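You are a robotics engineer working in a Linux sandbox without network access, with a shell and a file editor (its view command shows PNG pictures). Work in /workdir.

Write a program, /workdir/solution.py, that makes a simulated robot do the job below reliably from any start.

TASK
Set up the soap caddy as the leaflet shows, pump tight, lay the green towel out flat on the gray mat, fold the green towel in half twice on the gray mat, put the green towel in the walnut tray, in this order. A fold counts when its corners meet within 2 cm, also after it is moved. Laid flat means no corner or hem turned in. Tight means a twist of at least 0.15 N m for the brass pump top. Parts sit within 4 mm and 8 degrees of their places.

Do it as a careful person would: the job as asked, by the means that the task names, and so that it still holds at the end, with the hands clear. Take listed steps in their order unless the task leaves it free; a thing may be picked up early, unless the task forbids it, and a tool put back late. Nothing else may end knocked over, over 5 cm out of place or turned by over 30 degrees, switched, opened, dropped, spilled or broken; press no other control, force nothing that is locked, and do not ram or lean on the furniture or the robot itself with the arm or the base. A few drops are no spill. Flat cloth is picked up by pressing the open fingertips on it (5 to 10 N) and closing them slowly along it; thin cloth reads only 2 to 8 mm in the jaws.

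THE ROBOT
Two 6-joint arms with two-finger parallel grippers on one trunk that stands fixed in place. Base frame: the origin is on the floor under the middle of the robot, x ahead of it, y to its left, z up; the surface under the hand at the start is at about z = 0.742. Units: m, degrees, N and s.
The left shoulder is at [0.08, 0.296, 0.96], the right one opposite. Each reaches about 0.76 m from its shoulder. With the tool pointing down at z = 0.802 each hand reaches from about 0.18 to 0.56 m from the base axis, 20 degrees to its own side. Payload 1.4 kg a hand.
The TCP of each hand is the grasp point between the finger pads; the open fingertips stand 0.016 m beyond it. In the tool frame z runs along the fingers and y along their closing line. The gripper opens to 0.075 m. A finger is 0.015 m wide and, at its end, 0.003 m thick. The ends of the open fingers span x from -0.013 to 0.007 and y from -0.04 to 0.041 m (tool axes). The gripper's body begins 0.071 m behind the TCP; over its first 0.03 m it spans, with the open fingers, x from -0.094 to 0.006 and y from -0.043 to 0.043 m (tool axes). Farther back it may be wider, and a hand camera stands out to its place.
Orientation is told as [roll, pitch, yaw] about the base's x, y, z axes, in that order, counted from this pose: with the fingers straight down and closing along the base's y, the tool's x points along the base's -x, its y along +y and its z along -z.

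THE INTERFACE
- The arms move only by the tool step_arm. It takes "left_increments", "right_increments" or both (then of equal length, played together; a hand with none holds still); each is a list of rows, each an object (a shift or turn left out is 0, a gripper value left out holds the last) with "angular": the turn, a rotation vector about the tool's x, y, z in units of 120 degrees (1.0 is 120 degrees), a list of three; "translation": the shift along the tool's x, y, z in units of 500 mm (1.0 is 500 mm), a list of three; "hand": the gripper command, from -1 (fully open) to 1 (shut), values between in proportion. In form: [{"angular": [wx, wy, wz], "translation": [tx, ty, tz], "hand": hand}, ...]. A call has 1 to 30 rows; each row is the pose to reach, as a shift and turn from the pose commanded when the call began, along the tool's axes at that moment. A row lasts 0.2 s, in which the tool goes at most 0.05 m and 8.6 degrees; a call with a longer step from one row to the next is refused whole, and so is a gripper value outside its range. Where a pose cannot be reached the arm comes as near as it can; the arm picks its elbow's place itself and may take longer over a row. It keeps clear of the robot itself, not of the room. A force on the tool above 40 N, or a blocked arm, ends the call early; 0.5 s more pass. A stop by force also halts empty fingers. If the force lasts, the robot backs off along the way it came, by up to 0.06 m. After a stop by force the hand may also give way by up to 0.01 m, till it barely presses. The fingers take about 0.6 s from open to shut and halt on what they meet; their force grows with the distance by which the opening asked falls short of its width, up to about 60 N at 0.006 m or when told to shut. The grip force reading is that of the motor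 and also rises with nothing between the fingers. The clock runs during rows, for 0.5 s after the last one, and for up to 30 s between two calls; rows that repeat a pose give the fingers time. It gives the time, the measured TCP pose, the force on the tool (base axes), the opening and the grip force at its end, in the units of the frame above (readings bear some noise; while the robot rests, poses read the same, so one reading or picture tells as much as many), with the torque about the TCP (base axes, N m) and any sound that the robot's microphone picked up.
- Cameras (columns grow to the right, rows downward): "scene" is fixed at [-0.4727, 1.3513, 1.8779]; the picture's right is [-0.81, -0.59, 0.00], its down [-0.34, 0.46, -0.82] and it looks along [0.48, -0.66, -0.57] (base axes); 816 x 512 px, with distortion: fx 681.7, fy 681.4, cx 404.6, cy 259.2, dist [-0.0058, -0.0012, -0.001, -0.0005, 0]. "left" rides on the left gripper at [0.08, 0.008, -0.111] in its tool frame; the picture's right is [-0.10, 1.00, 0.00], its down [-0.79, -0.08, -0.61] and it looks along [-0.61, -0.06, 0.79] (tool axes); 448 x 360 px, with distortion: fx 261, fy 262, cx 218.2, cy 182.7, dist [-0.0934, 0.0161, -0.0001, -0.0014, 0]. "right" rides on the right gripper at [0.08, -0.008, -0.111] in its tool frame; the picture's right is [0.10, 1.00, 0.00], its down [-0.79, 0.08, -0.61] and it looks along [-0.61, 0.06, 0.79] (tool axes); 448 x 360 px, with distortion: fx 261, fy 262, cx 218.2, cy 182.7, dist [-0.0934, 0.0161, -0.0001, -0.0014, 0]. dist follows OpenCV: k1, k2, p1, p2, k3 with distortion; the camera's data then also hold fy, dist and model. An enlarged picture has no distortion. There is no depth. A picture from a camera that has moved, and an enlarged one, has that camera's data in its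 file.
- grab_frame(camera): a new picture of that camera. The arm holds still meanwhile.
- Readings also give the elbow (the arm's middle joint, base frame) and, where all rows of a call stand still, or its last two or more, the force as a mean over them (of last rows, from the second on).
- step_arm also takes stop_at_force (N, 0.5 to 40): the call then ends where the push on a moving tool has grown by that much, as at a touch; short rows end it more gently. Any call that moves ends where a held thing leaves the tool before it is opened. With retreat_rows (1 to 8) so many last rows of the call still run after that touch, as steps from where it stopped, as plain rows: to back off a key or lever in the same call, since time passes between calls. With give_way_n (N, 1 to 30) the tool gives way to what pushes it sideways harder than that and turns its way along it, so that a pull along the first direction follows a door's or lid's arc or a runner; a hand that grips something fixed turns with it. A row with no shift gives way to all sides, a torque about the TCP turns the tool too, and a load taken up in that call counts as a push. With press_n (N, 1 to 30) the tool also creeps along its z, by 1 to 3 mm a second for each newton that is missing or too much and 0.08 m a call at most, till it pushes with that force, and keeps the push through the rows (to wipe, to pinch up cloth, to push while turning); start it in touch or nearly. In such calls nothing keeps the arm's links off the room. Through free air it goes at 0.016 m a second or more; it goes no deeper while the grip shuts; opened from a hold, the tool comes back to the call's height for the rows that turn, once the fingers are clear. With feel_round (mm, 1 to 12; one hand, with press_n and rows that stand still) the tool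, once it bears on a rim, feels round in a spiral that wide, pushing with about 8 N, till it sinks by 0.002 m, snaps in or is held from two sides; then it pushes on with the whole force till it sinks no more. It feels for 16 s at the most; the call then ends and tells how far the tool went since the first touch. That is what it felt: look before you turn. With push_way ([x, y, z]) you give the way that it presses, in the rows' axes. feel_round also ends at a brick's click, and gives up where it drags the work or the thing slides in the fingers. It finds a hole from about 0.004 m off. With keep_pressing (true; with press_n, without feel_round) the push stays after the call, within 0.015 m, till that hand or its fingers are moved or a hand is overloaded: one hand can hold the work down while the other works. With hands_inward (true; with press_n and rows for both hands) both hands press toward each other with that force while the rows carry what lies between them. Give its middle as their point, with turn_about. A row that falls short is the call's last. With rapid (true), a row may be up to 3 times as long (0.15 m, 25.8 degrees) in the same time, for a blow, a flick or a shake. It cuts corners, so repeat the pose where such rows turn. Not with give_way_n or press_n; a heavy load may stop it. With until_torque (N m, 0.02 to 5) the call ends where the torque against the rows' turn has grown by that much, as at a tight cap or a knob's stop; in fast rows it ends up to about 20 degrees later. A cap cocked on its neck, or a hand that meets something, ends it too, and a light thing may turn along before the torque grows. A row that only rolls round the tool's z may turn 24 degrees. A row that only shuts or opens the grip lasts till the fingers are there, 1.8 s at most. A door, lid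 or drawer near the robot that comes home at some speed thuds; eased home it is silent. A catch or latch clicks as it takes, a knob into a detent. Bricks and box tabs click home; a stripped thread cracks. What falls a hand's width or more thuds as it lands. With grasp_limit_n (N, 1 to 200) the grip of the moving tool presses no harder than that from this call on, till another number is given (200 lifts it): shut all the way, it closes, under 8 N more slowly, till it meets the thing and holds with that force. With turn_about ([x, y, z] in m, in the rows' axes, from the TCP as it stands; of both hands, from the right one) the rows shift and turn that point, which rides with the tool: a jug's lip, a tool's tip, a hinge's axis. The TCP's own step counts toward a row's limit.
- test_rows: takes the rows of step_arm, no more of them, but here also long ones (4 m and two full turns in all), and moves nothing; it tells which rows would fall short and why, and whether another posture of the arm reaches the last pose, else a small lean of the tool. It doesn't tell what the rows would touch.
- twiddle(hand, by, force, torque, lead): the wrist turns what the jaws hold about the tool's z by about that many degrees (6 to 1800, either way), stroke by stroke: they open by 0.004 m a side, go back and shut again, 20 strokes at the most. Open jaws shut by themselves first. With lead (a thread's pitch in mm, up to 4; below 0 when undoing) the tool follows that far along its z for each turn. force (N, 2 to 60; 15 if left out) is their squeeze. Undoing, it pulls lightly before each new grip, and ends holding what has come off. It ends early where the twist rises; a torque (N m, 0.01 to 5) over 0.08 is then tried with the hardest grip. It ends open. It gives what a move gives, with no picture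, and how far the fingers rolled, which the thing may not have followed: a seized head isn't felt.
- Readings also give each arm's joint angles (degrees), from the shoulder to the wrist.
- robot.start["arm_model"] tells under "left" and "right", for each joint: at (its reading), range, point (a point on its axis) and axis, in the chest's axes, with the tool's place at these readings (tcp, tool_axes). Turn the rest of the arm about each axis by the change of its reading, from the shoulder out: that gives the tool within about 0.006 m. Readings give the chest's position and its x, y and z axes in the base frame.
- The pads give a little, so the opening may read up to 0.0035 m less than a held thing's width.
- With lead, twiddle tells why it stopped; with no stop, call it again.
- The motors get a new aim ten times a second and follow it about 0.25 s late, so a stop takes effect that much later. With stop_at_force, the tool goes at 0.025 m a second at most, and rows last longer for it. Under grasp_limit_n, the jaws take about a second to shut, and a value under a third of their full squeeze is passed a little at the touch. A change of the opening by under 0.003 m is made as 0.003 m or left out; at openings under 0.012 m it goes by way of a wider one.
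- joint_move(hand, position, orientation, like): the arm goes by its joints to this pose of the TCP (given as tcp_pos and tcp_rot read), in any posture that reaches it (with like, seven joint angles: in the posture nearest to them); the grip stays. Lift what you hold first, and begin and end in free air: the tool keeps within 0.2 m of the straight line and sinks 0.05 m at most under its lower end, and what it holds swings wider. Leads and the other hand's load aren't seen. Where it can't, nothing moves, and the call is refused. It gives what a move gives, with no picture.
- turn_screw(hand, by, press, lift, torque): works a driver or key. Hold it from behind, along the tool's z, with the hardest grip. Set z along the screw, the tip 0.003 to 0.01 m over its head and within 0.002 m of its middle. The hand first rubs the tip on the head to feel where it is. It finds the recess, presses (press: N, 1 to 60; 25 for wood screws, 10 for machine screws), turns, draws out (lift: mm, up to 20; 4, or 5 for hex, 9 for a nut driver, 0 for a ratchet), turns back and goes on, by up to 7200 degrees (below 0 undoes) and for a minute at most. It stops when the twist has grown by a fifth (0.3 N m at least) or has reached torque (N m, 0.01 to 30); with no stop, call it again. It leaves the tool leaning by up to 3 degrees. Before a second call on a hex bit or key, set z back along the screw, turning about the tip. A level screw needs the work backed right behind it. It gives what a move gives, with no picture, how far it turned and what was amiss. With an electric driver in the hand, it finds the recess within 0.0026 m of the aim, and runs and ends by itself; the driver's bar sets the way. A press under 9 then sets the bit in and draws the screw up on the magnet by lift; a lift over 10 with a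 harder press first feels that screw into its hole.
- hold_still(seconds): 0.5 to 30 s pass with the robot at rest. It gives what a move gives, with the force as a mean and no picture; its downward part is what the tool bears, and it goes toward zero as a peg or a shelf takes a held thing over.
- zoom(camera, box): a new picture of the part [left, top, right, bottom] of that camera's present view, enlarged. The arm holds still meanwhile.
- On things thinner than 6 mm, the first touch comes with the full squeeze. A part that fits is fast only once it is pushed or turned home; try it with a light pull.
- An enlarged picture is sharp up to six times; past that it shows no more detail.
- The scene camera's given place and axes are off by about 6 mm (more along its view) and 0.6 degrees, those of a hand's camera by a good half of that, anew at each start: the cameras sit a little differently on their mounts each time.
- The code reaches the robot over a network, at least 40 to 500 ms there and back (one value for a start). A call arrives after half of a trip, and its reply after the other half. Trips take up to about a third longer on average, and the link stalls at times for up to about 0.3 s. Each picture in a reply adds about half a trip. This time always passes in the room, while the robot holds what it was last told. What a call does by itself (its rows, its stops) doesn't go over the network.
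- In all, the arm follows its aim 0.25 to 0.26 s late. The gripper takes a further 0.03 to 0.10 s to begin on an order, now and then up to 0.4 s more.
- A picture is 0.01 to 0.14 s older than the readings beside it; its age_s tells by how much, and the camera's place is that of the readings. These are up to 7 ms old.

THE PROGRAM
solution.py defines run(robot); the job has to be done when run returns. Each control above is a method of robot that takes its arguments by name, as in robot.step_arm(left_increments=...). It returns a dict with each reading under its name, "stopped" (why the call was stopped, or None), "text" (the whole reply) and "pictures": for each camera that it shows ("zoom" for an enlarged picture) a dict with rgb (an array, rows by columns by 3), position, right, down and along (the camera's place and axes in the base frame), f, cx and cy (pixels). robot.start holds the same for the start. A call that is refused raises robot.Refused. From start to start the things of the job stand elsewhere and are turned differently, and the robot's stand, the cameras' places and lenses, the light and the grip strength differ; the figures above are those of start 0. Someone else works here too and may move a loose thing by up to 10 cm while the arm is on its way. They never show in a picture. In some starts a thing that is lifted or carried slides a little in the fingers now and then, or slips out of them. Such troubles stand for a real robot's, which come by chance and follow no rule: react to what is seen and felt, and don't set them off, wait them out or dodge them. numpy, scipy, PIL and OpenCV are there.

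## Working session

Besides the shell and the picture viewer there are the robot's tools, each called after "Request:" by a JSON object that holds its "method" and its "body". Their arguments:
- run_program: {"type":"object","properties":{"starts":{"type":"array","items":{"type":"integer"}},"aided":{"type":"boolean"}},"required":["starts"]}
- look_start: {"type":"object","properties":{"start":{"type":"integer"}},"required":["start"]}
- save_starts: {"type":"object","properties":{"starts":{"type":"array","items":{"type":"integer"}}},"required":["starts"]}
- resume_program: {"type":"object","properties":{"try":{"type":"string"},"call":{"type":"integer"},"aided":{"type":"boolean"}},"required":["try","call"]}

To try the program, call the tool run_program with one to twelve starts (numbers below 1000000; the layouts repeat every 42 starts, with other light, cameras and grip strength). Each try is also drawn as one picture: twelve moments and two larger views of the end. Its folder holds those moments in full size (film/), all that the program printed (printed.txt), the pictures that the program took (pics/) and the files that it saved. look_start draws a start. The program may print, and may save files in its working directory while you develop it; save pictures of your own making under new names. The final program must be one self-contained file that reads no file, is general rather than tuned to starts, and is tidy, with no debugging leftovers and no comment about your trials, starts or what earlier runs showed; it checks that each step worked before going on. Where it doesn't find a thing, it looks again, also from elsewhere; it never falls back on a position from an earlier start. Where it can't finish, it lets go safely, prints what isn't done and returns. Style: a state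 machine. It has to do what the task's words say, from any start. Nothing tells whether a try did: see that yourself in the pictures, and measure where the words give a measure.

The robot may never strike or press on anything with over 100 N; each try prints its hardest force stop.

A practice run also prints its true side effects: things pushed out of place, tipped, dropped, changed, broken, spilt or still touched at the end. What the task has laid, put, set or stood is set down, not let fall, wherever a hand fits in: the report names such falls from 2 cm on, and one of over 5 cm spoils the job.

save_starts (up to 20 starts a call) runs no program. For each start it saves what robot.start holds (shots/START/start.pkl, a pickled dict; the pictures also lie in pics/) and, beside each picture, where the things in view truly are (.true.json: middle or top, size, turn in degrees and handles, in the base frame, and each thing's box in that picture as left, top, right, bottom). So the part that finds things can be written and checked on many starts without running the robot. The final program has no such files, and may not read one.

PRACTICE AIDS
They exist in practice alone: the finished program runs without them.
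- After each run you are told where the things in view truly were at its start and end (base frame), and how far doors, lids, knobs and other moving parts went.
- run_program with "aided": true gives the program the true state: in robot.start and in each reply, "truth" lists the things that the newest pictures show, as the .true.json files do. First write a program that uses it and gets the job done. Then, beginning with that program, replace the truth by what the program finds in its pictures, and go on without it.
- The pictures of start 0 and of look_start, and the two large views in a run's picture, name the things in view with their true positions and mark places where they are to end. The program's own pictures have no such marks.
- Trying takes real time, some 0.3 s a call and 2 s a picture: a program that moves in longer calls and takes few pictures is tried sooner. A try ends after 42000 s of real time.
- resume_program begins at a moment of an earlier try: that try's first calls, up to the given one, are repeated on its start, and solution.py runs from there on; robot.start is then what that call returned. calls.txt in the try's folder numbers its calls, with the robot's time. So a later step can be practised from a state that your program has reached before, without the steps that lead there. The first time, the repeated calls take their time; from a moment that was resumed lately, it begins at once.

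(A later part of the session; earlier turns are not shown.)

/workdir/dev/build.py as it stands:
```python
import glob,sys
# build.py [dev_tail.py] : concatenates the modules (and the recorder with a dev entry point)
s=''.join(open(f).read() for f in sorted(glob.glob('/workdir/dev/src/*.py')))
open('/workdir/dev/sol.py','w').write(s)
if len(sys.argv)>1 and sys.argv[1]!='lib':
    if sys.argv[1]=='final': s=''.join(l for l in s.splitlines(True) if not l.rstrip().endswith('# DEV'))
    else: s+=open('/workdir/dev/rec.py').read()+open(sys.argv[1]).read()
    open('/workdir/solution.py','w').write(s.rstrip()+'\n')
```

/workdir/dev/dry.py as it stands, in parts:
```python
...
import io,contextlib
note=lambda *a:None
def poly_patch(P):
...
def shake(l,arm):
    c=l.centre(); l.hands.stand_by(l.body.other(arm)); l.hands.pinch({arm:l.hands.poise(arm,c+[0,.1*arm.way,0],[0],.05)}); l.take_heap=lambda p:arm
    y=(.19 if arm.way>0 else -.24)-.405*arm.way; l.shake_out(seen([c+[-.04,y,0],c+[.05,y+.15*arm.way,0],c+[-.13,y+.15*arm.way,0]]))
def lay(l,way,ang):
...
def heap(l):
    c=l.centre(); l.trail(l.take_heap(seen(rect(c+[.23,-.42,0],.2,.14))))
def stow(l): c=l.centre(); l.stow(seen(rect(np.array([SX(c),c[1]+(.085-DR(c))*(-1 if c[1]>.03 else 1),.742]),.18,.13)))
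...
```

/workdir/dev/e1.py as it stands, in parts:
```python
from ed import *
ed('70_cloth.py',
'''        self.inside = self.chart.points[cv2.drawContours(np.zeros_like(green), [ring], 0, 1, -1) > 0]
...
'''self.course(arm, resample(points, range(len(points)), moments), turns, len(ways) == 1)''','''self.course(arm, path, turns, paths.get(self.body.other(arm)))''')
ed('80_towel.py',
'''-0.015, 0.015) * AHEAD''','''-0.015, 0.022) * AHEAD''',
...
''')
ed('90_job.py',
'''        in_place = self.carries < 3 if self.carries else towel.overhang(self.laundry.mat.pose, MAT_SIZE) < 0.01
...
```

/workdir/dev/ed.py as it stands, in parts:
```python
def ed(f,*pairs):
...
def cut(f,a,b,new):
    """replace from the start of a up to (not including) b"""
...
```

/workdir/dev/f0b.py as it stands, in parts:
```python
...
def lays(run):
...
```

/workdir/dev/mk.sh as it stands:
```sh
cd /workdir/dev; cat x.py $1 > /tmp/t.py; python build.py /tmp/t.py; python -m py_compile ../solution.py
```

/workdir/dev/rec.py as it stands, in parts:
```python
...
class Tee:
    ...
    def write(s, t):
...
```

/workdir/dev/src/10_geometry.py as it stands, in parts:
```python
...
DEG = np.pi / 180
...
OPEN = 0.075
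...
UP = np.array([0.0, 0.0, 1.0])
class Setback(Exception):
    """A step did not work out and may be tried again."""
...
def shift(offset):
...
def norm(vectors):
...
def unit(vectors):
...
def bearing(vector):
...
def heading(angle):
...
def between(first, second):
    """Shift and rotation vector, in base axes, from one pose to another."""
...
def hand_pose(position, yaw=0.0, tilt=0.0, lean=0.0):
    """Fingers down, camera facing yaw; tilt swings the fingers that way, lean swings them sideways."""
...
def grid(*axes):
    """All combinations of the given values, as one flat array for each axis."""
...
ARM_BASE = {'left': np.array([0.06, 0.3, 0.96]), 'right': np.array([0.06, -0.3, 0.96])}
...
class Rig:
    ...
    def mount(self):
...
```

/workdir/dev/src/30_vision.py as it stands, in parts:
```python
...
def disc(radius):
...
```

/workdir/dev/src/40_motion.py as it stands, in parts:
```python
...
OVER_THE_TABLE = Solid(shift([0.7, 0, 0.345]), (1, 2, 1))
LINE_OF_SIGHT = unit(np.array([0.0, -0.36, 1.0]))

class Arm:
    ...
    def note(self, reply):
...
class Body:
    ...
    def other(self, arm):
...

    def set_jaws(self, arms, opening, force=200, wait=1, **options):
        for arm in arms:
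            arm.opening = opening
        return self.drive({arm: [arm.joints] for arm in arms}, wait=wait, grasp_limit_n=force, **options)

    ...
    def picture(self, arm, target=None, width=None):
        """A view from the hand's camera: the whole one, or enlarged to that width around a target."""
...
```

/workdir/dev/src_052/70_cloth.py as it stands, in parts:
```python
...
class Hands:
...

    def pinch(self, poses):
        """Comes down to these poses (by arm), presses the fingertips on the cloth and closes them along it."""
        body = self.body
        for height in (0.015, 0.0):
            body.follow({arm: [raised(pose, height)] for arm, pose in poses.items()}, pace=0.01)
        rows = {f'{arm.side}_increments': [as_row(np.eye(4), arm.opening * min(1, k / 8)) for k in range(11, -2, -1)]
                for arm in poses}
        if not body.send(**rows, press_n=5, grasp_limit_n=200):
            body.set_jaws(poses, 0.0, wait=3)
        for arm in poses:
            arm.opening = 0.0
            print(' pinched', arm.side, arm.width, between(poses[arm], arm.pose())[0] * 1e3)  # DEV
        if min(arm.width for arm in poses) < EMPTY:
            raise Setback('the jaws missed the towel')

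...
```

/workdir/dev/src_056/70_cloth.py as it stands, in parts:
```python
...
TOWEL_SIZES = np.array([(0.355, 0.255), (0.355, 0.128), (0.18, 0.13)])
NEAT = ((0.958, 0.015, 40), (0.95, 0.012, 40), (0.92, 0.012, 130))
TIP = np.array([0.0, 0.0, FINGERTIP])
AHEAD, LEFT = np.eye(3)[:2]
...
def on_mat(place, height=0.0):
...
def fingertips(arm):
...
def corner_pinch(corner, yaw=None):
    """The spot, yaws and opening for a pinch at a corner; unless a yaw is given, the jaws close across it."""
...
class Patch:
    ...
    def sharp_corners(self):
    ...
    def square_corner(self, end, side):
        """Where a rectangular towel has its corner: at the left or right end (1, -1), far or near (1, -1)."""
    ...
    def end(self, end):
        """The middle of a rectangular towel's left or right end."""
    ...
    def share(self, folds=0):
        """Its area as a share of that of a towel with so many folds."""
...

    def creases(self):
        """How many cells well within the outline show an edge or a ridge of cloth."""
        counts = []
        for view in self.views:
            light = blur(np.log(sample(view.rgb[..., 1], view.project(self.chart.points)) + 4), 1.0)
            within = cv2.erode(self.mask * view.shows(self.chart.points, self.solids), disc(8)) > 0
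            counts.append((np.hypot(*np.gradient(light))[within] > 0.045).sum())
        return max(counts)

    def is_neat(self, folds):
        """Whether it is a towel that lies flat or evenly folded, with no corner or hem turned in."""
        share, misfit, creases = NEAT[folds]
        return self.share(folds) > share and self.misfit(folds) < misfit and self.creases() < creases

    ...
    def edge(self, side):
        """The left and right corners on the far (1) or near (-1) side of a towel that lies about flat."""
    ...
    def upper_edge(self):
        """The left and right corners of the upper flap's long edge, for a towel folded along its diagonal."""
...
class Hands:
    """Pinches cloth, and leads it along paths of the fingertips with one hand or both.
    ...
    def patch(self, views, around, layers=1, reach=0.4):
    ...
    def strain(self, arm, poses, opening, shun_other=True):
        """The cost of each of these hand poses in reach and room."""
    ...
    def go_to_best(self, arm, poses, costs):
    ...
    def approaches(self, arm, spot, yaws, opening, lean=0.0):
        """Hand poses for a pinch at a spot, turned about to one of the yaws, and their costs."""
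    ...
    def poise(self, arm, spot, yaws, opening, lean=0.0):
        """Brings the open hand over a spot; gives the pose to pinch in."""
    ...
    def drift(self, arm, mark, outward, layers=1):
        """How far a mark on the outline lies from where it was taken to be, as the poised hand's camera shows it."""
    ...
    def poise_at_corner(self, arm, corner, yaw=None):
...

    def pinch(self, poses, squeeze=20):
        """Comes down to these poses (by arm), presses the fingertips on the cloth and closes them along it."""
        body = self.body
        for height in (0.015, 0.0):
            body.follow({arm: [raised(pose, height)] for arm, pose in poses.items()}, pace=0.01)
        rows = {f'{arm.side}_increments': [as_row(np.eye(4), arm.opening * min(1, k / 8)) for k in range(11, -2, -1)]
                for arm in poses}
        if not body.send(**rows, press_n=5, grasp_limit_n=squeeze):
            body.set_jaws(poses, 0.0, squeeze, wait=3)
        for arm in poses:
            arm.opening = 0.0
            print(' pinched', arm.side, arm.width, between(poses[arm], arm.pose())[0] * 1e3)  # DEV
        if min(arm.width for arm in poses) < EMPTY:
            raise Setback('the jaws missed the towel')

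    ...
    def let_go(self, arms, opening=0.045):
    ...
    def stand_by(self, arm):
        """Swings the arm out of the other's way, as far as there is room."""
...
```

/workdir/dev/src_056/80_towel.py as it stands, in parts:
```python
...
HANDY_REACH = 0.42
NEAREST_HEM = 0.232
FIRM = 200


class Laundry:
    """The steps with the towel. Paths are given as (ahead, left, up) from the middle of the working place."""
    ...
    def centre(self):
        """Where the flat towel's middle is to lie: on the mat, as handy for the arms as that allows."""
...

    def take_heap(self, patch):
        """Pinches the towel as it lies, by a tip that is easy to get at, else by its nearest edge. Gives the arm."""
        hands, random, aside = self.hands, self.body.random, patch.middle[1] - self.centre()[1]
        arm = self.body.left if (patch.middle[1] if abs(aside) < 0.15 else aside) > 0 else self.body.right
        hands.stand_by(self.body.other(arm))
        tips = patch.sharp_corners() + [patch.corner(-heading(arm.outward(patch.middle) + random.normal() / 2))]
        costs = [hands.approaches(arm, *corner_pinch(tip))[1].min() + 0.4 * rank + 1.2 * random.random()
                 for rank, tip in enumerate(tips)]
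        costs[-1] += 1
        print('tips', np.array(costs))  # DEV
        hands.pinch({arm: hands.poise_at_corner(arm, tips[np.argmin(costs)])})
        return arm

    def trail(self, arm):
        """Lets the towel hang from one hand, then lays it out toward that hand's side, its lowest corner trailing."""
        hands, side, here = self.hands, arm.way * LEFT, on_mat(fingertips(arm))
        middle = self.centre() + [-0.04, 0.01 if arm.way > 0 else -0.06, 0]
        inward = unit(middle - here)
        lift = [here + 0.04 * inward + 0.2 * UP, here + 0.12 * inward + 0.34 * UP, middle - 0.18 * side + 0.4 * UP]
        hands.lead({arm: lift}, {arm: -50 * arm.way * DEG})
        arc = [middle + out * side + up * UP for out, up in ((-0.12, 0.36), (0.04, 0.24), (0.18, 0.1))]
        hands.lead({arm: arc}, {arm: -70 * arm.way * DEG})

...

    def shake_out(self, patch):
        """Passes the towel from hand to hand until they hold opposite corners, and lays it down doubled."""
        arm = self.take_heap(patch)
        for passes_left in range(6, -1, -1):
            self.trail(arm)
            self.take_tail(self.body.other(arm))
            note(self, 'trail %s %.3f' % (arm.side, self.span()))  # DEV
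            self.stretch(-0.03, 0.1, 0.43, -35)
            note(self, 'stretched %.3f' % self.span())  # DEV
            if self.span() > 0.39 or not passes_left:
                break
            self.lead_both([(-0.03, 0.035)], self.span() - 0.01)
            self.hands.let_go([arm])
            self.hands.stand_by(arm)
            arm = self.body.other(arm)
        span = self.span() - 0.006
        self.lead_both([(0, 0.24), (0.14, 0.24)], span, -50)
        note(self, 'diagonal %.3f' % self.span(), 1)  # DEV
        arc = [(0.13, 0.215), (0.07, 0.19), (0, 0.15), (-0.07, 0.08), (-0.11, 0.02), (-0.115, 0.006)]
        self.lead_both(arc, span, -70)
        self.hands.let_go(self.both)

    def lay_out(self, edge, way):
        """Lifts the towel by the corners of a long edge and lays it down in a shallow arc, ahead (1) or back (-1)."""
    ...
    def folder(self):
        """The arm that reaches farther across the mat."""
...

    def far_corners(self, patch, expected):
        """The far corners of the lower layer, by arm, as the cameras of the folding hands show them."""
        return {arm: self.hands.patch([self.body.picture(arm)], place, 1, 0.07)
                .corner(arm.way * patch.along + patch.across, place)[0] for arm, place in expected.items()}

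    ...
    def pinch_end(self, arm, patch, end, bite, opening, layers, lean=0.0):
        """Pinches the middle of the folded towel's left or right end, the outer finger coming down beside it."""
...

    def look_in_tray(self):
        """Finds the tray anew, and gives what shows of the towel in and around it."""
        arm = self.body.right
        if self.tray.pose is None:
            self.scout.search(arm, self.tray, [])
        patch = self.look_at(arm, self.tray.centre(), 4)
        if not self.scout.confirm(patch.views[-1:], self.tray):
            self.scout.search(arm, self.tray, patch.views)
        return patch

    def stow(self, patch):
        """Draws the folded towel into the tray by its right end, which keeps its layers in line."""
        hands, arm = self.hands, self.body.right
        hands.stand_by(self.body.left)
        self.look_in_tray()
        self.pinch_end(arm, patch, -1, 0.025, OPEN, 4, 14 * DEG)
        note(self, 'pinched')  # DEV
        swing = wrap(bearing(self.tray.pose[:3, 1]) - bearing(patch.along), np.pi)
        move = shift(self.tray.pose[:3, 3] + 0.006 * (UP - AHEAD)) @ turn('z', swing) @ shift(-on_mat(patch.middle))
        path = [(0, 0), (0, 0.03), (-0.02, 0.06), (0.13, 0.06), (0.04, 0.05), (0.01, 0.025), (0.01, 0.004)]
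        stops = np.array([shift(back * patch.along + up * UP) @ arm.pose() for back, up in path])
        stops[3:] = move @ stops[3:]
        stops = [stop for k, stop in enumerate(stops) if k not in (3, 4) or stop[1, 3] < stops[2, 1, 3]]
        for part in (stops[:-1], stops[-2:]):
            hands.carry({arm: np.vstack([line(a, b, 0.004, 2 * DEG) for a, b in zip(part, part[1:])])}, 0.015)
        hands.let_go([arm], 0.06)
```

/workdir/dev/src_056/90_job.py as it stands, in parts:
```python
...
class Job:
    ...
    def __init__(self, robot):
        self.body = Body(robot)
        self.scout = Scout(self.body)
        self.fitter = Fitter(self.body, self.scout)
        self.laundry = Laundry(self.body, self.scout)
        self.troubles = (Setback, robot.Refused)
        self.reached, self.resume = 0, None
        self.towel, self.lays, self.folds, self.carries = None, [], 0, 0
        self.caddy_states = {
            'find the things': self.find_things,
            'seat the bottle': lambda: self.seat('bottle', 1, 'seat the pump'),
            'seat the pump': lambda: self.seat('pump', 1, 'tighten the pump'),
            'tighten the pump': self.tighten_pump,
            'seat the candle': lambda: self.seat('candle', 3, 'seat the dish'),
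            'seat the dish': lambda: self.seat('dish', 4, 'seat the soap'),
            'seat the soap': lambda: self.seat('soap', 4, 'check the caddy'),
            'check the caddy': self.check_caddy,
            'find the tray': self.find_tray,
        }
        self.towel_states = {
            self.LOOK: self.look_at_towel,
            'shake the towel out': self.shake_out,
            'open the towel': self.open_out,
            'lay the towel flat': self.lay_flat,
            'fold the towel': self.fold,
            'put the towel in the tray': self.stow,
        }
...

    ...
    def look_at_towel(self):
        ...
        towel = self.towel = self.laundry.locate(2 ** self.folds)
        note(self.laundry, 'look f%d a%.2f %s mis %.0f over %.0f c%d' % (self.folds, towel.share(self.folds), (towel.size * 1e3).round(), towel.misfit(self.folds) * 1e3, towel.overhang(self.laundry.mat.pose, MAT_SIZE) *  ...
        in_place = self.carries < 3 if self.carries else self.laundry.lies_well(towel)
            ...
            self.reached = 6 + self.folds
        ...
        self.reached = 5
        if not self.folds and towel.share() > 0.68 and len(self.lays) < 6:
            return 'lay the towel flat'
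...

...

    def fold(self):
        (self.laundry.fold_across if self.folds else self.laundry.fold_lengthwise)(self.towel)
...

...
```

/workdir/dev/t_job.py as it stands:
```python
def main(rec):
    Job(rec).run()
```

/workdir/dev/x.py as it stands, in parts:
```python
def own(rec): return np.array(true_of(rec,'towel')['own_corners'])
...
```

```bash
cd /workdir/dev; export OMP_NUM_THREADS=1; python - <<'E'
from ed import *
ed('70_cloth.py','(0.92, 0.012, 130))','(0.88, 0.012, 130))',
'def pinch(self, poses, squeeze=20):','def pinch(self, poses):',
'''grasp_limit_n=squeeze):
            body.set_jaws(poses, 0.0, squeeze, wait=3)''','''grasp_limit_n=FULL_SQUEEZE):
            body.set_jaws(poses, 0.0, wait=3)''',
'''    def creases(self):
        """How many cells well within the outline show an edge or a ridge of cloth."""''','''    def creases(self, folds):
        """How many cells well within the outline show an edge or a ridge of cloth."""''',
'self.solids), disc(8)) > 0','self.solids), disc(8 + 2 * folds)) > 0','self.creases() <','self.creases(folds) <')
ed('40_motion.py','force=200','force=FULL_SQUEEZE','LINE_OF_SIGHT = ','FULL_SQUEEZE = 200\nLINE_OF_SIGHT = ')
ed('80_towel.py','NEAREST_HEM = 0.232\nFIRM = 200\n','NEAREST_HEM = 0.222\n')
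cut('80_towel.py','    def take_heap','    def trail','''    def take_heap(self, patch, by_its_top):
        """Pinches the towel as it lies: by its top, or by a tip or an edge that is easy to get at. Gives the arm."""
        hands, random, aside = self.hands, self.body.random, patch.middle[1] - self.centre()[1]
        arm = self.body.left if (patch.middle[1] if abs(aside) < 0.15 else aside) > 0 else self.body.right
        hands.stand_by(self.body.other(arm))
        if by_its_top:
            hands.pinch({arm: hands.poise(arm, on_mat(patch.middle, 0.02), [arm.outward(patch.middle)], 0.04)})
            return arm
        tips = patch.sharp_corners() + [patch.corner(-heading(arm.outward(patch.middle) + random.normal() / 2))]
        costs = [hands.approaches(arm, *corner_pinch(tip))[1].min() + 0.4 * rank + 1.2 * random.random()
                 for rank, tip in enumerate(tips)]
        costs[-1] += 1
        print('tips', np.array(costs))  # DEV
        hands.pinch({arm: hands.poise_at_corner(arm, tips[np.argmin(costs)])})
        return arm

''')
ed('80_towel.py','def shake_out(self, patch):','def shake_out(self, patch, by_its_top):','self.take_heap(patch)','self.take_heap(patch, by_its_top)')
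cut('80_towel.py','    def far_corners','    def look_in_tray','''    def far_corner(self, arm, patch, end, moved, layers):
        """The far corner at one end of the towel, which has moved about so far, as this hand's camera shows it."""
        place = patch.square_corner(end, 1) + moved
        seen = self.hands.patch([self.body.picture(arm)], place, layers, 0.07)
        print(' far', (seen.corner(end * patch.along + patch.across, place)[0] - place)[:2] * 1e3, end='')  # DEV
        return seen.corner(end * patch.along + patch.across, place)[0]

    def check_corner(self, arm, corner, ways, layers):
        """Checks that nothing of a fold reaches far beyond the corner that lies under it, in any of these ways."""
        outline = self.hands.patch([self.body.picture(arm)], corner, layers, 0.05).outline
        print(' beyond', ((outline - corner) @ np.transpose(ways)).max(0) * 1e3, end='')  # DEV
        if ((outline - corner) @ np.transpose(ways)).max() > 0.03:
            raise Setback('the corners do not meet')

    def fold_lengthwise(self, patch):
        """Lays the near edge on the far one with both hands; a far towel is drawn closer on the way.

        The hands stop short by the hem that they hold, which unrolls as they open and go on. The upper
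        layer goes a little aside, as the inside of the second fold will push it out again.
        """
        hands, ahead, poses = Hands(self.body, 25), patch.across, {}
        for arm in self.both:
            tip, outward = patch.square_corner(arm.way, -1), arm.way * patch.along
            pose = hands.poise(arm, on_mat(tip + 0.012 * ahead - 0.02 * outward), [bearing(-outward)], 0.04)
            poses[arm] = shift(hands.drift(arm, tip, outward - ahead)) @ pose
        hands.pinch(poses)
        note(self, 'pinched')  # DEV

        def lead(origins, path):
            hands.lead({arm: [on_mat(origins[arm] + forth * ahead, up) for forth, up in path] for arm in self.both},
                       pace=0.013)

        draw = np.clip(patch.middle[0] + 0.05 - HANDY_REACH, 0, 0.11)
        aside = {arm: between(poses[arm], arm.pose())[0] @ patch.along - 0.018 * arm.way - 0.006 * self.folder().way
                 for arm in self.both}
        lead({arm: fingertips(arm) for arm in self.both}, [(-draw, 0.03), (0.033 - draw, 0.055), (0.113 - draw, 0.09)])
        corners = {arm: self.far_corner(arm, patch, arm.way, -(draw + 0.01) * ahead, 1) for arm in self.both}
        goals = {arm: corners[arm] - (0.037 if arm is self.folder() else 0.033) * ahead + aside[arm] * patch.along
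                 for arm in self.both}
        note(self, 'apex', 1)  # DEV
        lead(goals, [(-0.035, 0.065), (-0.015, 0.045), (0, 0.03)])
        lead(goals, [(0, 0.02)])
        note(self, 'over')  # DEV
        self.body.set_jaws(self.both, 0.03, wait=3)
        lead(goals, [(0.025, 0.022), (0.02, 0.08)])
        for arm in self.both:
            self.check_corner(arm, corners[arm], [ahead, arm.way * patch.along], 2)

    def poise_at_end(self, hands, arm, patch, end, bite, opening, layers, lean=0.0):
        """Gives the pose to pinch the middle of the folded towel's end, the outer finger coming down beside it."""
        outward, mark = end * patch.along, patch.end(end)
        pose = hands.poise(arm, on_mat(mark - bite * outward), [bearing(patch.across)], opening, end * lean)
        return shift(hands.drift(arm, mark, outward, layers) @ outward * outward) @ pose

    def fold_across(self, patch):
        """Lays one end on the other with one hand, far corner over far corner, drawing the towel within reach."""
        hands, arm = Hands(self.body, 10), self.folder()
        onward = -arm.way * patch.along
        hands.stand_by(self.body.other(arm))
        pose = self.poise_at_end(hands, arm, patch, arm.way, 0.012, 0.055, 2)
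        corner = self.far_corner(arm, patch, arm.way, 0, 2)
        hands.pinch({arm: pose})
        aside = (fingertips(arm) - corner) @ patch.across * patch.across
        note(self, 'pinched %.1f' % (norm(aside) * 1e3))  # DEV

        def lead(origin, path):
            hands.lead({arm: [on_mat(origin + aside + forth * onward, up) for forth, up in path]}, pace=0.015)

        draw = np.clip(abs(patch.end(-arm.way)[1] - ARM_BASE[arm.side][1]) - 0.39, 0, 0.09)
        lead(corner, [(0.01 - draw / 3, 0.04), (0.02 - draw, 0.06), (0.12 - draw, 0.11), (0.18 - draw, 0.135),
                      (0.25 - draw, 0.095)])
        corner = self.far_corner(arm, patch, -arm.way, -draw * onward, 2)
        note(self, 'near')  # DEV
        lead(corner, [(-0.036, 0.045)])
        lead(corner, [(-0.034, 0.032)])
        note(self, 'over', 1)  # DEV
        hands.let_go([arm], 0.04)
        self.check_corner(arm, corner, [patch.across, onward], 4)
        peek(self, corner, onward, patch.across)  # DEV

''')
ed('80_towel.py','        self.pinch_end(arm, patch, -1, 0.025, OPEN, 4, 14 * DEG)\n','        hands.pinch({arm: self.poise_at_end(hands, arm, patch, -1, 0.025, OPEN, 4, 14 * DEG)})\n',
'self.tray.pose[:3, 3] + 0.006 * (UP - AHEAD))','self.tray.pose[:3, 3] + [-0.003, 0, 0.006])')
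cut('90_job.py','        if not self.folds and towel.share() > 0.68','    def fold(self)','''        if not self.folds and towel.share() > 0.68 and self.lays.count('ahead') < 4:
            return 'lay the towel flat'
        if not self.folds and towel.share() > 0.4 and np.ptp(towel.outline[:, 1]) > 0.36 and not self.lays:
            return 'open the towel'
        return 'shake the towel out'

    def shake_out(self):
        """Starts over with the towel. A packet is taken by its top layer, and so is a lump at every other try."""
        by_its_top = self.towel.share() < 0.35 and (self.folds > 0 or self.shakes % 2 == 1)
        self.lays, self.folds, self.carries, self.shakes = [], 0, 0, self.shakes + 1
        self.laundry.shake_out(self.towel, by_its_top)
        self.shakes = 0
        return self.LOOK

    def open_out(self):
        self.lays.append('open')
        self.laundry.lay_out(self.towel.upper_edge(), 1)
        return self.LOOK

    def lay_flat(self):
        """Lays the towel anew by its far edge; where that edge needs to hang free, once by the near one."""
        far, near = (norm(left[0] - right[0]) for left, right in map(self.towel.edge, (1, -1)))
        patience = 2 if self.towel.share() > 0.955 else 1
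        is_stuck = far < min(near - 0.015, 0.325) or self.lays[-patience:] == ['ahead'] * patience
        way = -1 if is_stuck and self.lays[-1:] != ['back'] else 1
        self.lays.append('ahead' if way > 0 else 'back')
        self.laundry.lay_out(self.towel.edge(way), way)
        return self.LOOK

''')
ed('90_job.py','self.towel, self.lays, self.folds, self.carries = None, [], 0, 0','self.towel, self.lays, self.folds, self.carries, self.shakes = None, [], 0, 0, 0','towel.creases()), 2)','towel.creases(self.folds)), 2)')
open('x.py','a').write('''
def peek(s,corner,onward,across):
    b=s.body; arm=b.other(s.folder()); target=on_mat(corner,.012)
    try:
        s.hands.stand_by(s.folder())
        for az,sl in ((45,55),(10,45),(45,15)):
            want=-(onward*np.cos(az*DEG)+across*np.sin(az*DEG))*np.sin(sl*DEG)-UP*np.cos(sl*DEG)
            yaw,tilt,lean,u,v=grid(np.arange(-180,180,10)*DEG,np.arange(-35,66,10)*DEG,np.array([-20,0,20])*DEG,(-.4,0,.4),(-.4,-.15))
            cams=hand_pose(np.zeros(3),yaw,tilt,lean)@arm.rig.mount(); rays=np.einsum('nij,nj->ni',cams[:,:3,:3],unit(np.stack([u,v,1+0*u],-1)))
            poses=hand_pose(target-rays*.22-cams[:,:3,3],yaw,tilt,lean); c=30*norm(rays-want)**2; k=c<12; poses=poses[k]
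            arm.opening=.015
            s.hands.go_to_best(arm,poses,c[k]+s.hands.strain(arm,poses,.02)+np.where(poses[:,2,3]<.8,np.inf,0))
            v=b.picture(arm,target,.09); r=unit(v.eye-target)
            note(s,'peek az %.0f sl %.0f'%(np.arctan2(r@across,r@onward)/DEG,np.arccos(r[2])/DEG))
            pickle.dump((v.n,v.camera,v.focal,v.middle,corner,onward,across,own(b.robot)),open('peek.pkl','ab'))
    except Setback as e: print('peek',e)
''')
s=open('dry.py').read().replace("note=lambda *a:None","note=peek=lambda *a:None; Laundry.check_corner=note").replace("l.take_heap=lambda p:arm","l.take_heap=lambda *p:arm").replace("[-.13,y+.15*arm.way,0]]))","[-.13,y+.15*arm.way,0]]),0)").replace(".2,.14))))",".2,.14)),0))")
open('dry.py','w').write(s)
E
python build.py lib; head -c 1500 o5.py; time python dry.py 2>&1 | tail -20
```

```text
import sys,pickle,glob
exec(open('sol.py').read()+open('rec.py').read())
class R: start=pickle.load(open('/workdir/shots/0/start.pkl','rb'))
def world(run,cp=None):
    fs=sorted(glob.glob(f'/workdir/runs/{run}/cp_*.pkl'),key=lambda s:int(s.split('_')[-1][:-4]))
    b=Body(R); restore(b,pickle.load(open(fs[-1] if cp is None else f'/workdir/runs/{run}/cp_{cp}.pkl','rb'))); return b
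real	0m26.774s
user	0m26.729s
sys	0m0.060s
```

```bash
cd /workdir/dev; sh mk.sh t_job.py
```

```text
(no output)
```

Request:
{"method": "run_program", "body": {"starts": [2,21,11,50,79,61,48,54,64,51,52,45], "aided": true}}

```text
start 2: the program ran to its end; ended at 1103 s after 627 calls; force stops 0; side effects: none; picture: runs/057_start2/film.png
truly, at the start (base frame, m): square soap bottle middle [0.558, 0.449, 0.785], turned -113.0 degrees; votive candle middle [0.386, 0.5, 0.765], turned 49.0 degrees; soap dish middle [0.296, 0.512, 0.749], turned -178.0 degrees; guest soap middle [0.265, 0.345, 0.751], turned 9.0 degrees; brass pump top middle [0.537, 0.58, 0.755], turned -14.0 degrees; green towel middle [0.565, -0.304, 0.76], its own corners [[0.577, -0.208, 0.743], [0.514, -0.298, 0.743], [0.47, -0.414, 0.761], [0.648, -0.229, 0.743]], 36% lying open; gray mat top [0.405, 0.055, 0.742], turned -90.0 degrees; walnut tray top [0.352, -0.334, 0.746], turned -107.0 degrees; pump stand middle [0.474, 0.529, 0.76], turned -98.0 degrees; marble soap caddy middle [0.4, 0.36, 0.751], turned -90.0 degrees; walnut tray middle [0.352, -0.334, 0.751], turned -107.0 degrees
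truly, at the end (base frame, m): square soap bottle middle [0.433, 0.394, 0.793], turned -91.0 degrees; votive candle middle [0.433, 0.323, 0.779], turned 25.0 degrees; soap dish middle [0.368, 0.36, 0.765], turned 90.0 degrees; guest soap middle [0.367, 0.36, 0.776], turned -90.0 degrees; brass pump top middle [0.442, 0.394, 0.831], turned -1.0 degrees; green towel middle [0.354, -0.343, 0.758], its own corners [[0.381, -0.458, 0.766], [0.374, -0.43, 0.754], [0.376, -0.425, 0.749], [0.387, -0.45, 0.766]], 29% lying open; gray mat top [0.405, 0.055, 0.742], turned -90.0 degrees; walnut tray top [0.352, -0.334, 0.746], turned -107.0 degrees; walnut tray middle [0.352, -0.334, 0.751], turned -107.0 degrees; marble soap caddy middle [0.4, 0.36, 0.751], turned -90.0 degrees; pump stand middle [0.474, 0.528, 0.76], turned -97.0 degrees; soap caddy leaflet middle [0.728, 0.231, 0.873], turned -96.0 degrees
All done

start 21: the program ran to its end; ended at 1006 s after 566 calls; force stops 0; side effects: none; picture: runs/057_start21/film.png
truly, at the start (base frame, m): square soap bottle middle [0.692, 0.431, 0.785], turned 5.0 degrees; votive candle middle [0.384, 0.33, 0.765], turned -102.0 degrees; soap dish middle [0.362, 0.415, 0.749], turned -8.0 degrees; guest soap middle [0.358, 0.251, 0.751], turned 3.0 degrees; brass pump top middle [0.47, 0.453, 0.755], turned -52.0 degrees; green towel middle [0.63, -0.358, 0.758], its own corners [[0.615, -0.262, 0.743], [0.58, -0.37, 0.743], [0.583, -0.458, 0.763], [0.69, -0.251, 0.743]], 34% lying open; gray mat top [0.505, 0.005, 0.742], turned -90.0 degrees; walnut tray top [0.421, -0.377, 0.746], turned -98.0 degrees; marble soap caddy middle [0.5, 0.31, 0.751], turned -90.0 degrees; pump stand middle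 [0.549, 0.433, 0.76], turned -90.0 degrees; walnut tray middle [0.421, -0.377, 0.751], turned -98.0 degrees
truly, at the end (base frame, m): square soap bottle middle [0.533, 0.344, 0.793], turned -1.0 degrees; votive candle middle [0.533, 0.272, 0.779], turned -102.0 degrees; soap dish middle [0.468, 0.31, 0.765], turned -90.0 degrees; guest soap middle [0.469, 0.31, 0.776], turned -90.0 degrees; brass pump top middle [0.524, 0.343, 0.831], turned -176.0 degrees; green towel middle [0.421, -0.372, 0.759], its own corners [[0.491, -0.31, 0.776], [0.494, -0.301, 0.749], [0.494, -0.301, 0.755], [0.496, -0.285, 0.762]], 27% lying open; gray mat top [0.505, 0.005, 0.742], turned -90.0 degrees; walnut tray top [0.421, -0.377, 0.746], turned -98.0 degrees; walnut tray middle [0.421, -0.377, 0.751], turned -98.0 degrees; marble soap caddy middle [0.5, 0.31, 0.751], turned -90.0 degrees; pump stand middle [0.549, 0.433, 0.76], turned -90.0 degrees
All done

start 11: the program ran to its end; ended at 1530 s after 857 calls; force stops 0; side effects: none; picture: runs/057_start11/film.png
truly, at the start (base frame, m): square soap bottle middle [0.358, 0.628, 0.785], turned 11.0 degrees; votive candle middle [0.301, 0.439, 0.765], turned -65.0 degrees; soap dish middle [0.307, 0.554, 0.749], turned -1.0 degrees; guest soap middle [0.319, 0.368, 0.751], turned -10.0 degrees; brass pump top middle [0.479, 0.624, 0.755], turned 40.0 degrees; green towel middle [0.613, -0.298, 0.758], its own corners [[0.58, -0.21, 0.743], [0.562, -0.32, 0.743], [0.584, -0.387, 0.762], [0.64, -0.189, 0.743]], 34% lying open; gray mat top [0.455, 0.105, 0.742], turned -90.0 degrees; walnut tray top [0.376, -0.259, 0.746], turned -88.0 degrees; marble soap caddy middle [0.45, 0.41, 0.751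], turned -90.0 degrees; pump stand middle [0.499, 0.533, 0.76], turned -90.0 degrees; walnut tray middle [0.376, -0.259, 0.751], turned -88.0 degrees
truly, at the end (base frame, m): square soap bottle middle [0.483, 0.444, 0.793], turned -1.0 degrees; votive candle middle [0.482, 0.373, 0.779], turned -99.0 degrees; soap dish middle [0.417, 0.41, 0.765], turned -90.0 degrees; guest soap middle [0.418, 0.409, 0.776], turned -90.0 degrees; brass pump top middle [0.474, 0.441, 0.831], turned -161.0 degrees; green towel middle [0.442, 0.086, 0.746], its own corners [[0.308, -0.068, 0.752], [0.318, 0.26, 0.746], [0.572, 0.256, 0.747], [0.552, -0.101, 0.746]], 94% lying open; gray mat top [0.455, 0.105, 0.742], turned -90.0 degrees; walnut tray top [0.376, -0.259, 0.746], turned -88.0 degrees; walnut tray middle [0.376, -0.259, 0.751], turned -88.0 degrees; marble soap caddy middle [0.45, 0.41, 0.751], turned -90.0 degrees; pump stand middle [0.499, 0.533, 0.76], turned -90.0 degrees
Not done: towel flat on the mat, first fold, second fold, towel in the tray

start 50: the program ran to its end; ended at 1291 s after 851 calls; force stops 0; side effects: none; picture: runs/057_start50/film.png
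truly, at the start (base frame, m): square soap bottle middle [0.229, 0.538, 0.785], turned 28.0 degrees; votive candle middle [0.473, 0.274, 0.765], turned 50.0 degrees; soap dish middle [0.22, 0.403, 0.749], turned 9.0 degrees; guest soap middle [0.22, 0.306, 0.751], turned -3.0 degrees; brass pump top middle [0.513, 0.38, 0.755], turned -4.0 degrees; green towel middle [0.505, -0.375, 0.759], its own corners [[0.527, -0.296, 0.743], [0.451, -0.368, 0.743], [0.441, -0.436, 0.769], [0.601, -0.3, 0.743]], 31% lying open; gray mat top [0.355, 0.005, 0.742], turned -90.0 degrees; walnut tray top [0.29, -0.381, 0.746], turned -78.0 degrees; pump stand middle [0.399, 0.433, 0.76], turned -90.0 degrees; marble soap caddy middle [0.35, 0.31, 0.751], turned -90.0 degrees; walnut tray middle [0.29, -0.381, 0.751], turned -78.0 degrees
truly, at the end (base frame, m): square soap bottle middle [0.383, 0.344, 0.793], turned -1.0 degrees; votive candle middle [0.384, 0.273, 0.779], turned 38.0 degrees; soap dish middle [0.318, 0.31, 0.765], turned -90.0 degrees; guest soap middle [0.316, 0.309, 0.776], turned -90.0 degrees; brass pump top middle [0.374, 0.342, 0.831], turned -166.0 degrees; green towel middle [0.293, -0.39, 0.759], its own corners [[0.317, -0.284, 0.759], [0.325, -0.291, 0.755], [0.326, -0.292, 0.749], [0.327, -0.294, 0.769]], 26% lying open; gray mat top [0.355, 0.005, 0.742], turned -90.0 degrees; walnut tray top [0.29, -0.381, 0.746], turned -78.0 degrees; marble soap caddy middle [0.35, 0.31, 0.751], turned -90.0 degrees; walnut tray middle [0.29, -0.381, 0.751], turned -78.0 degrees; pump stand middle [0.399, 0.433, 0.76], turned -90.0 degrees; soap caddy leaflet middle [0.667, 0.19, 0.873], turned -94.0 degrees
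All done

start 79: the program ran to its end; ended at 926 s after 659 calls; force stops 0; side effects: none; picture: runs/057_start79/film.png
truly, at the start (base frame, m): square soap bottle middle [0.382, 0.474, 0.785], turned -42.0 degrees; votive candle middle [0.285, 0.478, 0.765], turned -137.0 degrees; soap dish middle [0.218, 0.355, 0.749], turned 17.0 degrees; guest soap middle [0.21, 0.214, 0.751], turned -9.0 degrees; brass pump top middle [0.441, 0.374, 0.755], turned 131.0 degrees; green towel middle [0.54, -0.435, 0.761], its own corners [[0.538, -0.345, 0.743], [0.488, -0.442, 0.743], [0.477, -0.514, 0.763], [0.616, -0.349, 0.743]], 33% lying open; gray mat top [0.355, -0.045, 0.742], turned -90.0 degrees; walnut tray top [0.263, -0.415, 0.746], turned -86.0 degrees; pump stand middle [0.399, 0.383, 0.76], turned -90.0 degrees; marble soap caddy middle [0.35, 0.26, 0.751], turned -90.0 degrees; walnut tray middle [0.263, -0.415, 0.751], turned -86.0 degrees
truly, at the end (base frame, m): square soap bottle middle [0.382, 0.294, 0.793], turned -91.0 degrees; votive candle middle [0.383, 0.223, 0.779], turned 161.0 degrees; soap dish middle [0.317, 0.26, 0.765], turned -90.0 degrees; guest soap middle [0.317, 0.259, 0.776], turned -90.0 degrees; brass pump top middle [0.374, 0.297, 0.831], turned 161.0 degrees; green towel middle [0.273, -0.41, 0.759], its own corners [[0.334, -0.333, 0.754], [0.333, -0.313, 0.76], [0.337, -0.326, 0.766], [0.333, -0.334, 0.749]], 27% lying open; gray mat top [0.355, -0.045, 0.742], turned -90.0 degrees; walnut tray top [0.263, -0.415, 0.746], turned -86.0 degrees; marble soap caddy middle [0.349, 0.26, 0.751], turned -90.0 degrees; pump stand middle [0.399, 0.383, 0.76], turned -90.0 degrees; walnut tray middle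 [0.263, -0.415, 0.751], turned -86.0 degrees; soap caddy leaflet middle [0.624, 0.228, 0.873], turned -91.0 degrees
All done

start 61: the program ran to its end; ended at 1764 s after 908 calls; force stops 0; side effects: none; picture: runs/057_start61/film.png
truly, at the start (base frame, m): square soap bottle middle [0.176, 0.631, 0.785], turned 9.0 degrees; votive candle middle [0.294, 0.575, 0.765], turned 88.0 degrees; soap dish middle [0.206, 0.536, 0.749], turned 12.0 degrees; guest soap middle [0.236, 0.412, 0.751], turned 1.0 degrees; brass pump top middle [0.351, 0.57, 0.759], turned -7.0 degrees; green towel middle [0.53, -0.187, 0.762], its own corners [[0.528, -0.093, 0.743], [0.472, -0.185, 0.743], [0.465, -0.245, 0.766], [0.588, -0.112, 0.743]], 33% lying open; gray mat top [0.355, 0.155, 0.742], turned -90.0 degrees; walnut tray top [0.294, -0.233, 0.746], turned -74.0 degrees; pump stand middle [0.399, 0.583, 0.76], turned -90.0 degrees; marble soap caddy middle [0.35, 0.46, 0.751], turned -90.0 degrees; walnut tray middle [0.294, -0.233, 0.751], turned -74.0 degrees
truly, at the end (base frame, m): square soap bottle middle [0.383, 0.494, 0.793], turned -91.0 degrees; votive candle middle [0.384, 0.423, 0.779], turned 5.0 degrees; soap dish middle [0.317, 0.46, 0.765], turned -90.0 degrees; guest soap middle [0.317, 0.461, 0.776], turned -89.0 degrees; brass pump top middle [0.376, 0.489, 0.831], turned -142.0 degrees; green towel middle [0.298, -0.235, 0.758], its own corners [[0.379, -0.304, 0.767], [0.373, -0.283, 0.749], [0.372, -0.29, 0.753], [0.385, -0.312, 0.752]], 28% lying open; gray mat top [0.355, 0.155, 0.742], turned -90.0 degrees; walnut tray top [0.294, -0.233, 0.746], turned -74.0 degrees; walnut tray middle [0.294, -0.233,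 0.751], turned -74.0 degrees; marble soap caddy middle [0.35, 0.46, 0.751], turned -90.0 degrees; pump stand middle [0.399, 0.583, 0.76], turned -90.0 degrees; soap caddy leaflet middle [0.695, 0.258, 0.873], turned -90.0 degrees
All done

start 48: the program ran to its end; ended at 906 s after 587 calls; force stops 0; side effects: none; picture: runs/057_start48/film.png
truly, at the start (base frame, m): square soap bottle middle [0.59, 0.431, 0.785], turned 78.0 degrees; votive candle middle [0.354, 0.499, 0.765], turned -143.0 degrees; soap dish middle [0.449, 0.487, 0.749], turned -90.0 degrees; guest soap middle [0.304, 0.243, 0.751], turned 4.0 degrees; brass pump top middle [0.604, 0.356, 0.755], turned 89.0 degrees; green towel middle [0.676, -0.356, 0.758], its own corners [[0.65, -0.27, 0.743], [0.625, -0.376, 0.743], [0.637, -0.465, 0.767], [0.745, -0.248, 0.743]], 34% lying open; gray mat top [0.455, -0.045, 0.742], turned -90.0 degrees; walnut tray top [0.397, -0.414, 0.746], turned -88.0 degrees; pump stand middle [0.499, 0.383, 0.76], turned -90.0 degrees; marble soap caddy middle [0.45, 0.26, 0.751], turned -90.0 degrees; walnut tray middle [0.397, -0.414, 0.751], turned -88.0 degrees
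truly, at the end (base frame, m): square soap bottle middle [0.483, 0.294, 0.793], turned 89.0 degrees; votive candle middle [0.483, 0.223, 0.779], turned 158.0 degrees; soap dish middle [0.418, 0.26, 0.765], turned 90.0 degrees; guest soap middle [0.417, 0.259, 0.776], turned -89.0 degrees; brass pump top middle [0.475, 0.29, 0.831], turned -152.0 degrees; green towel middle [0.396, -0.415, 0.759], its own corners [[0.449, -0.322, 0.758], [0.452, -0.328, 0.754], [0.455, -0.33, 0.749], [0.442, -0.327, 0.769]], 25% lying open; gray mat top [0.455, -0.045, 0.742], turned -90.0 degrees; walnut tray top [0.397, -0.414, 0.746], turned -88.0 degrees; marble soap caddy middle [0.45, 0.26, 0.751], turned -90.0 degrees; walnut tray middle [0.397, -0.414, 0.751], turned -88.0 degrees; pump stand middle [0.499, 0.383, 0.76], turned -90.0 degrees
All done

start 54: the program ran to its end; ended at 1031 s after 741 calls; force stops 0; side effects: none; picture: runs/057_start54/film.png
truly, at the start (base frame, m): square soap bottle middle [0.434, 0.527, 0.785], turned -43.0 degrees; votive candle middle [0.262, 0.546, 0.765], turned 106.0 degrees; soap dish middle [0.311, 0.437, 0.749], turned 2.0 degrees; guest soap middle [0.282, 0.282, 0.751], turned 7.0 degrees; brass pump top middle [0.537, 0.399, 0.755], turned -71.0 degrees; green towel middle [0.565, -0.361, 0.759], its own corners [[0.542, -0.27, 0.743], [0.512, -0.379, 0.743], [0.535, -0.451, 0.761], [0.604, -0.257, 0.743]], 33% lying open; gray mat top [0.405, 0.005, 0.742], turned -90.0 degrees; walnut tray top [0.321, -0.353, 0.746], turned -96.0 degrees; pump stand middle [0.449, 0.433, 0.76], turned -90.0 degrees; walnut tray middle [0.321, -0.353, 0.751], turned -96.0 degrees; marble soap caddy middle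 [0.4, 0.31, 0.751], turned -90.0 degrees; soap caddy leaflet middle [0.687, 0.124, 0.873], turned -92.0 degrees
truly, at the end (base frame, m): square soap bottle middle [0.433, 0.344, 0.793], turned -91.0 degrees; votive candle middle [0.433, 0.274, 0.779], turned 18.0 degrees; soap dish middle [0.368, 0.311, 0.765], turned -90.0 degrees; guest soap middle [0.369, 0.311, 0.776], turned -89.0 degrees; brass pump top middle [0.424, 0.342, 0.831], turned -166.0 degrees; green towel middle [0.324, -0.354, 0.759], its own corners [[0.389, -0.268, 0.758], [0.39, -0.277, 0.754], [0.394, -0.28, 0.749], [0.385, -0.274, 0.77]], 26% lying open; gray mat top [0.405, 0.005, 0.742], turned -90.0 degrees; walnut tray top [0.321, -0.353, 0.746], turned -96.0 degrees; marble soap caddy middle [0.4, 0.31, 0.751], turned -90.0 degrees; walnut tray middle [0.321, -0.353, 0.751], turned -96.0 degrees; pump stand middle [0.449, 0.433, 0.76], turned -90.0 degrees; soap caddy leaflet middle [0.687, 0.124, 0.873], turned -92.0 degrees
All done

start 64: the program ran to its end; ended at 1135 s after 743 calls; force stops 0; side effects: none; picture: runs/057_start64/film.png
truly, at the start (base frame, m): square soap bottle middle [0.431, 0.474, 0.785], turned 154.0 degrees; votive candle middle [0.531, 0.501, 0.765], turned -5.0 degrees; soap dish middle [0.327, 0.409, 0.749], turned 138.0 degrees; guest soap middle [0.306, 0.226, 0.751], turned 25.0 degrees; brass pump top middle [0.552, 0.393, 0.755], turned -173.0 degrees; green towel middle [0.604, -0.465, 0.76], its own corners [[0.601, -0.357, 0.743], [0.552, -0.466, 0.743], [0.525, -0.601, 0.754], [0.682, -0.384, 0.743]], 38% lying open; gray mat top [0.455, -0.045, 0.742], turned -90.0 degrees; walnut tray top [0.384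, -0.411, 0.746], turned -80.0 degrees; pump stand middle [0.516, 0.382, 0.76], turned -90.0 degrees; marble soap caddy middle [0.45, 0.26, 0.751], turned -90.0 degrees; walnut tray middle [0.384, -0.411, 0.751], turned -80.0 degrees
truly, at the end (base frame, m): square soap bottle middle [0.483, 0.294, 0.793], turned 89.0 degrees; votive candle middle [0.483, 0.223, 0.779], turned -91.0 degrees; soap dish middle [0.417, 0.26, 0.765], turned 90.0 degrees; guest soap middle [0.417, 0.26, 0.776], turned -90.0 degrees; brass pump top middle [0.489, 0.288, 0.831], turned -44.0 degrees; green towel middle [0.384, -0.402, 0.759], its own corners [[0.432, -0.308, 0.766], [0.428, -0.319, 0.749], [0.426, -0.314, 0.753], [0.431, -0.297, 0.755]], 28% lying open; gray mat top [0.455, -0.045, 0.742], turned -90.0 degrees; walnut tray top [0.384, -0.411, 0.746], turned -80.0 degrees; marble soap caddy middle [0.45, 0.26, 0.751], turned -90.0 degrees; walnut tray middle [0.384, -0.411, 0.751], turned -80.0 degrees; pump stand middle [0.512, 0.382, 0.76], turned -86.0 degrees
All done

start 51: the program ran to its end; ended at 795 s after 584 calls; force stops 0; side effects: none; picture: runs/057_start51/film.png
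truly, at the start (base frame, m): square soap bottle middle [0.284, 0.532, 0.785], turned 97.0 degrees; votive candle middle [0.537, 0.582, 0.765], turned 111.0 degrees; soap dish middle [0.207, 0.407, 0.749], turned -7.0 degrees; guest soap middle [0.229, 0.332, 0.751], turned -1.0 degrees; brass pump top middle [0.562, 0.42, 0.755], turned -134.0 degrees; green towel middle [0.539, -0.334, 0.758], its own corners [[0.501, -0.247, 0.743], [0.488, -0.357, 0.743], [0.515, -0.427, 0.761], [0.577, -0.224, 0.743]], 34% lying open; gray mat top [0.355, 0.055, 0.742], turned -90.0 degrees; pump stand middle [0.399, 0.483, 0.76], turned -90.0 degrees; marble soap caddy middle [0.35, 0.36, 0.751], turned -90.0 degrees; walnut tray middle [0.296, -0.329, 0.751], turned -89.0 degrees; soap caddy leaflet middle [0.657, 0.119, 0.873], turned -87.0 degrees
truly, at the end (base frame, m): square soap bottle middle [0.383, 0.394, 0.793], turned 89.0 degrees; votive candle middle [0.383, 0.323, 0.779], turned 134.0 degrees; soap dish middle [0.317, 0.36, 0.765], turned -90.0 degrees; guest soap middle [0.316, 0.359, 0.776], turned -90.0 degrees; brass pump top middle [0.391, 0.392, 0.831], turned -13.0 degrees; green towel middle [0.295, -0.338, 0.758], its own corners [[0.354, -0.418, 0.749], [0.359, -0.411, 0.767], [0.356, -0.428, 0.762], [0.354, -0.419, 0.755]], 27% lying open; gray mat top [0.355, 0.055, 0.742], turned -90.0 degrees; walnut tray top [0.296, -0.329, 0.746], turned -89.0 degrees; walnut tray middle [0.296, -0.329, 0.751], turned -89.0 degrees; marble soap caddy middle [0.35, 0.36, 0.751], turned -90.0 degrees; pump stand middle [0.399, 0.483, 0.76], turned -90.0 degrees; soap caddy leaflet middle [0.657, 0.119, 0.873], turned -87.0 degrees
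All done

start 52: the program ran to its end; ended at 758 s after 544 calls; force stops 0; side effects: none; picture: runs/057_start52/film.png
truly, at the start (base frame, m): square soap bottle middle [0.33, 0.628, 0.785], turned -167.0 degrees; votive candle middle [0.52, 0.59, 0.765], turned -70.0 degrees; soap dish middle [0.221, 0.541, 0.749], turned 107.0 degrees; guest soap middle [0.228, 0.404, 0.751], turned 6.0 degrees; brass pump top middle [0.294, 0.533, 0.755], turned 3.0 degrees; green towel middle [0.573, -0.275, 0.758], its own corners [[0.59, -0.179, 0.743], [0.518, -0.265, 0.743], [0.477, -0.411, 0.747], [0.672, -0.206, 0.743]], 39% lying open; gray mat top [0.355, 0.105, 0.742], turned -90.0 degrees; pump stand middle [0.399, 0.533, 0.76], turned -90.0 degrees; marble soap caddy middle [0.35, 0.41, 0.751], turned -90.0 degrees; walnut tray middle [0.287, -0.288, 0.751], turned -101.0 degrees
truly, at the end (base frame, m): square soap bottle middle [0.383, 0.444, 0.793], turned 179.0 degrees; votive candle middle [0.383, 0.373, 0.779], turned -72.0 degrees; soap dish middle [0.317, 0.409, 0.765], turned -90.0 degrees; guest soap middle [0.316, 0.41, 0.776], turned -90.0 degrees; brass pump top middle [0.375, 0.44, 0.831], turned -152.0 degrees; green towel middle [0.285, -0.297, 0.758], its own corners [[0.337, -0.401, 0.749], [0.325, -0.381, 0.749], [0.317, -0.367, 0.749], [0.344, -0.391, 0.758]], 29% lying open; gray mat top [0.355, 0.105, 0.742], turned -90.0 degrees; walnut tray top [0.287, -0.288, 0.746], turned -101.0 degrees; walnut tray middle [0.287, -0.288, 0.751], turned -101.0 degrees; marble soap caddy middle [0.35, 0.41, 0.751], turned -90.0 degrees; pump stand middle [0.399, 0.533, 0.76], turned -90.0 degrees; soap caddy leaflet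 middle [0.633, 0.328, 0.873], turned -92.0 degrees
All done

start 45: the program ran to its end; ended at 1724 s after 904 calls; force stops 0; side effects: none; picture: runs/057_start45/film.png
truly, at the start (base frame, m): square soap bottle middle [0.317, 0.604, 0.785], turned -43.0 degrees; votive candle middle [0.236, 0.513, 0.765], turned -90.0 degrees; soap dish middle [0.413, 0.559, 0.749], turned -70.0 degrees; guest soap middle [0.205, 0.641, 0.751], turned 151.0 degrees; brass pump top middle [0.533, 0.527, 0.784], turned -17.0 degrees; green towel middle [0.538, -0.296, 0.76], its own corners [[0.531, -0.191, 0.743], [0.48, -0.298, 0.743], [0.46, -0.419, 0.774], [0.618, -0.216, 0.745]], 38% lying open; gray mat top [0.355, 0.105, 0.742], turned -90.0 degrees; walnut tray top [0.301, -0.278, 0.746], turned -105.0 degrees; marble soap caddy middle [0.35, 0.41, 0.751], turned -90.0 degrees; walnut tray middle [0.301, -0.278, 0.751], turned -105.0 degrees; pump stand middle [0.524, 0.53, 0.76], turned -107.0 degrees
truly, at the end (base frame, m): square soap bottle middle [0.383, 0.444, 0.793], turned -91.0 degrees; votive candle middle [0.383, 0.373, 0.779], turned -156.0 degrees; soap dish middle [0.318, 0.41, 0.765], turned 90.0 degrees; guest soap middle [0.316, 0.409, 0.776], turned 90.0 degrees; brass pump top middle [0.387, 0.452, 0.831], turned 61.0 degrees; green towel middle [0.44, 0.012, 0.755], its own corners [[0.507, -0.083, 0.76], [0.495, -0.069, 0.751], [0.494, -0.065, 0.745], [0.507, -0.071, 0.762]], 27% lying open; gray mat top [0.355, 0.105, 0.742], turned -90.0 degrees; walnut tray top [0.301, -0.278, 0.746], turned -105.0 degrees; walnut tray middle [0.301, -0.278, 0.751], turned -105.0 degrees; marble soap caddy middle [0.35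, 0.41, 0.751], turned -90.0 degrees; pump stand middle [0.507, 0.519, 0.76], turned -107.0 degrees; soap caddy leaflet middle [0.664, 0.21, 0.873], turned -77.0 degrees
Not done: second fold, towel in the tray
```

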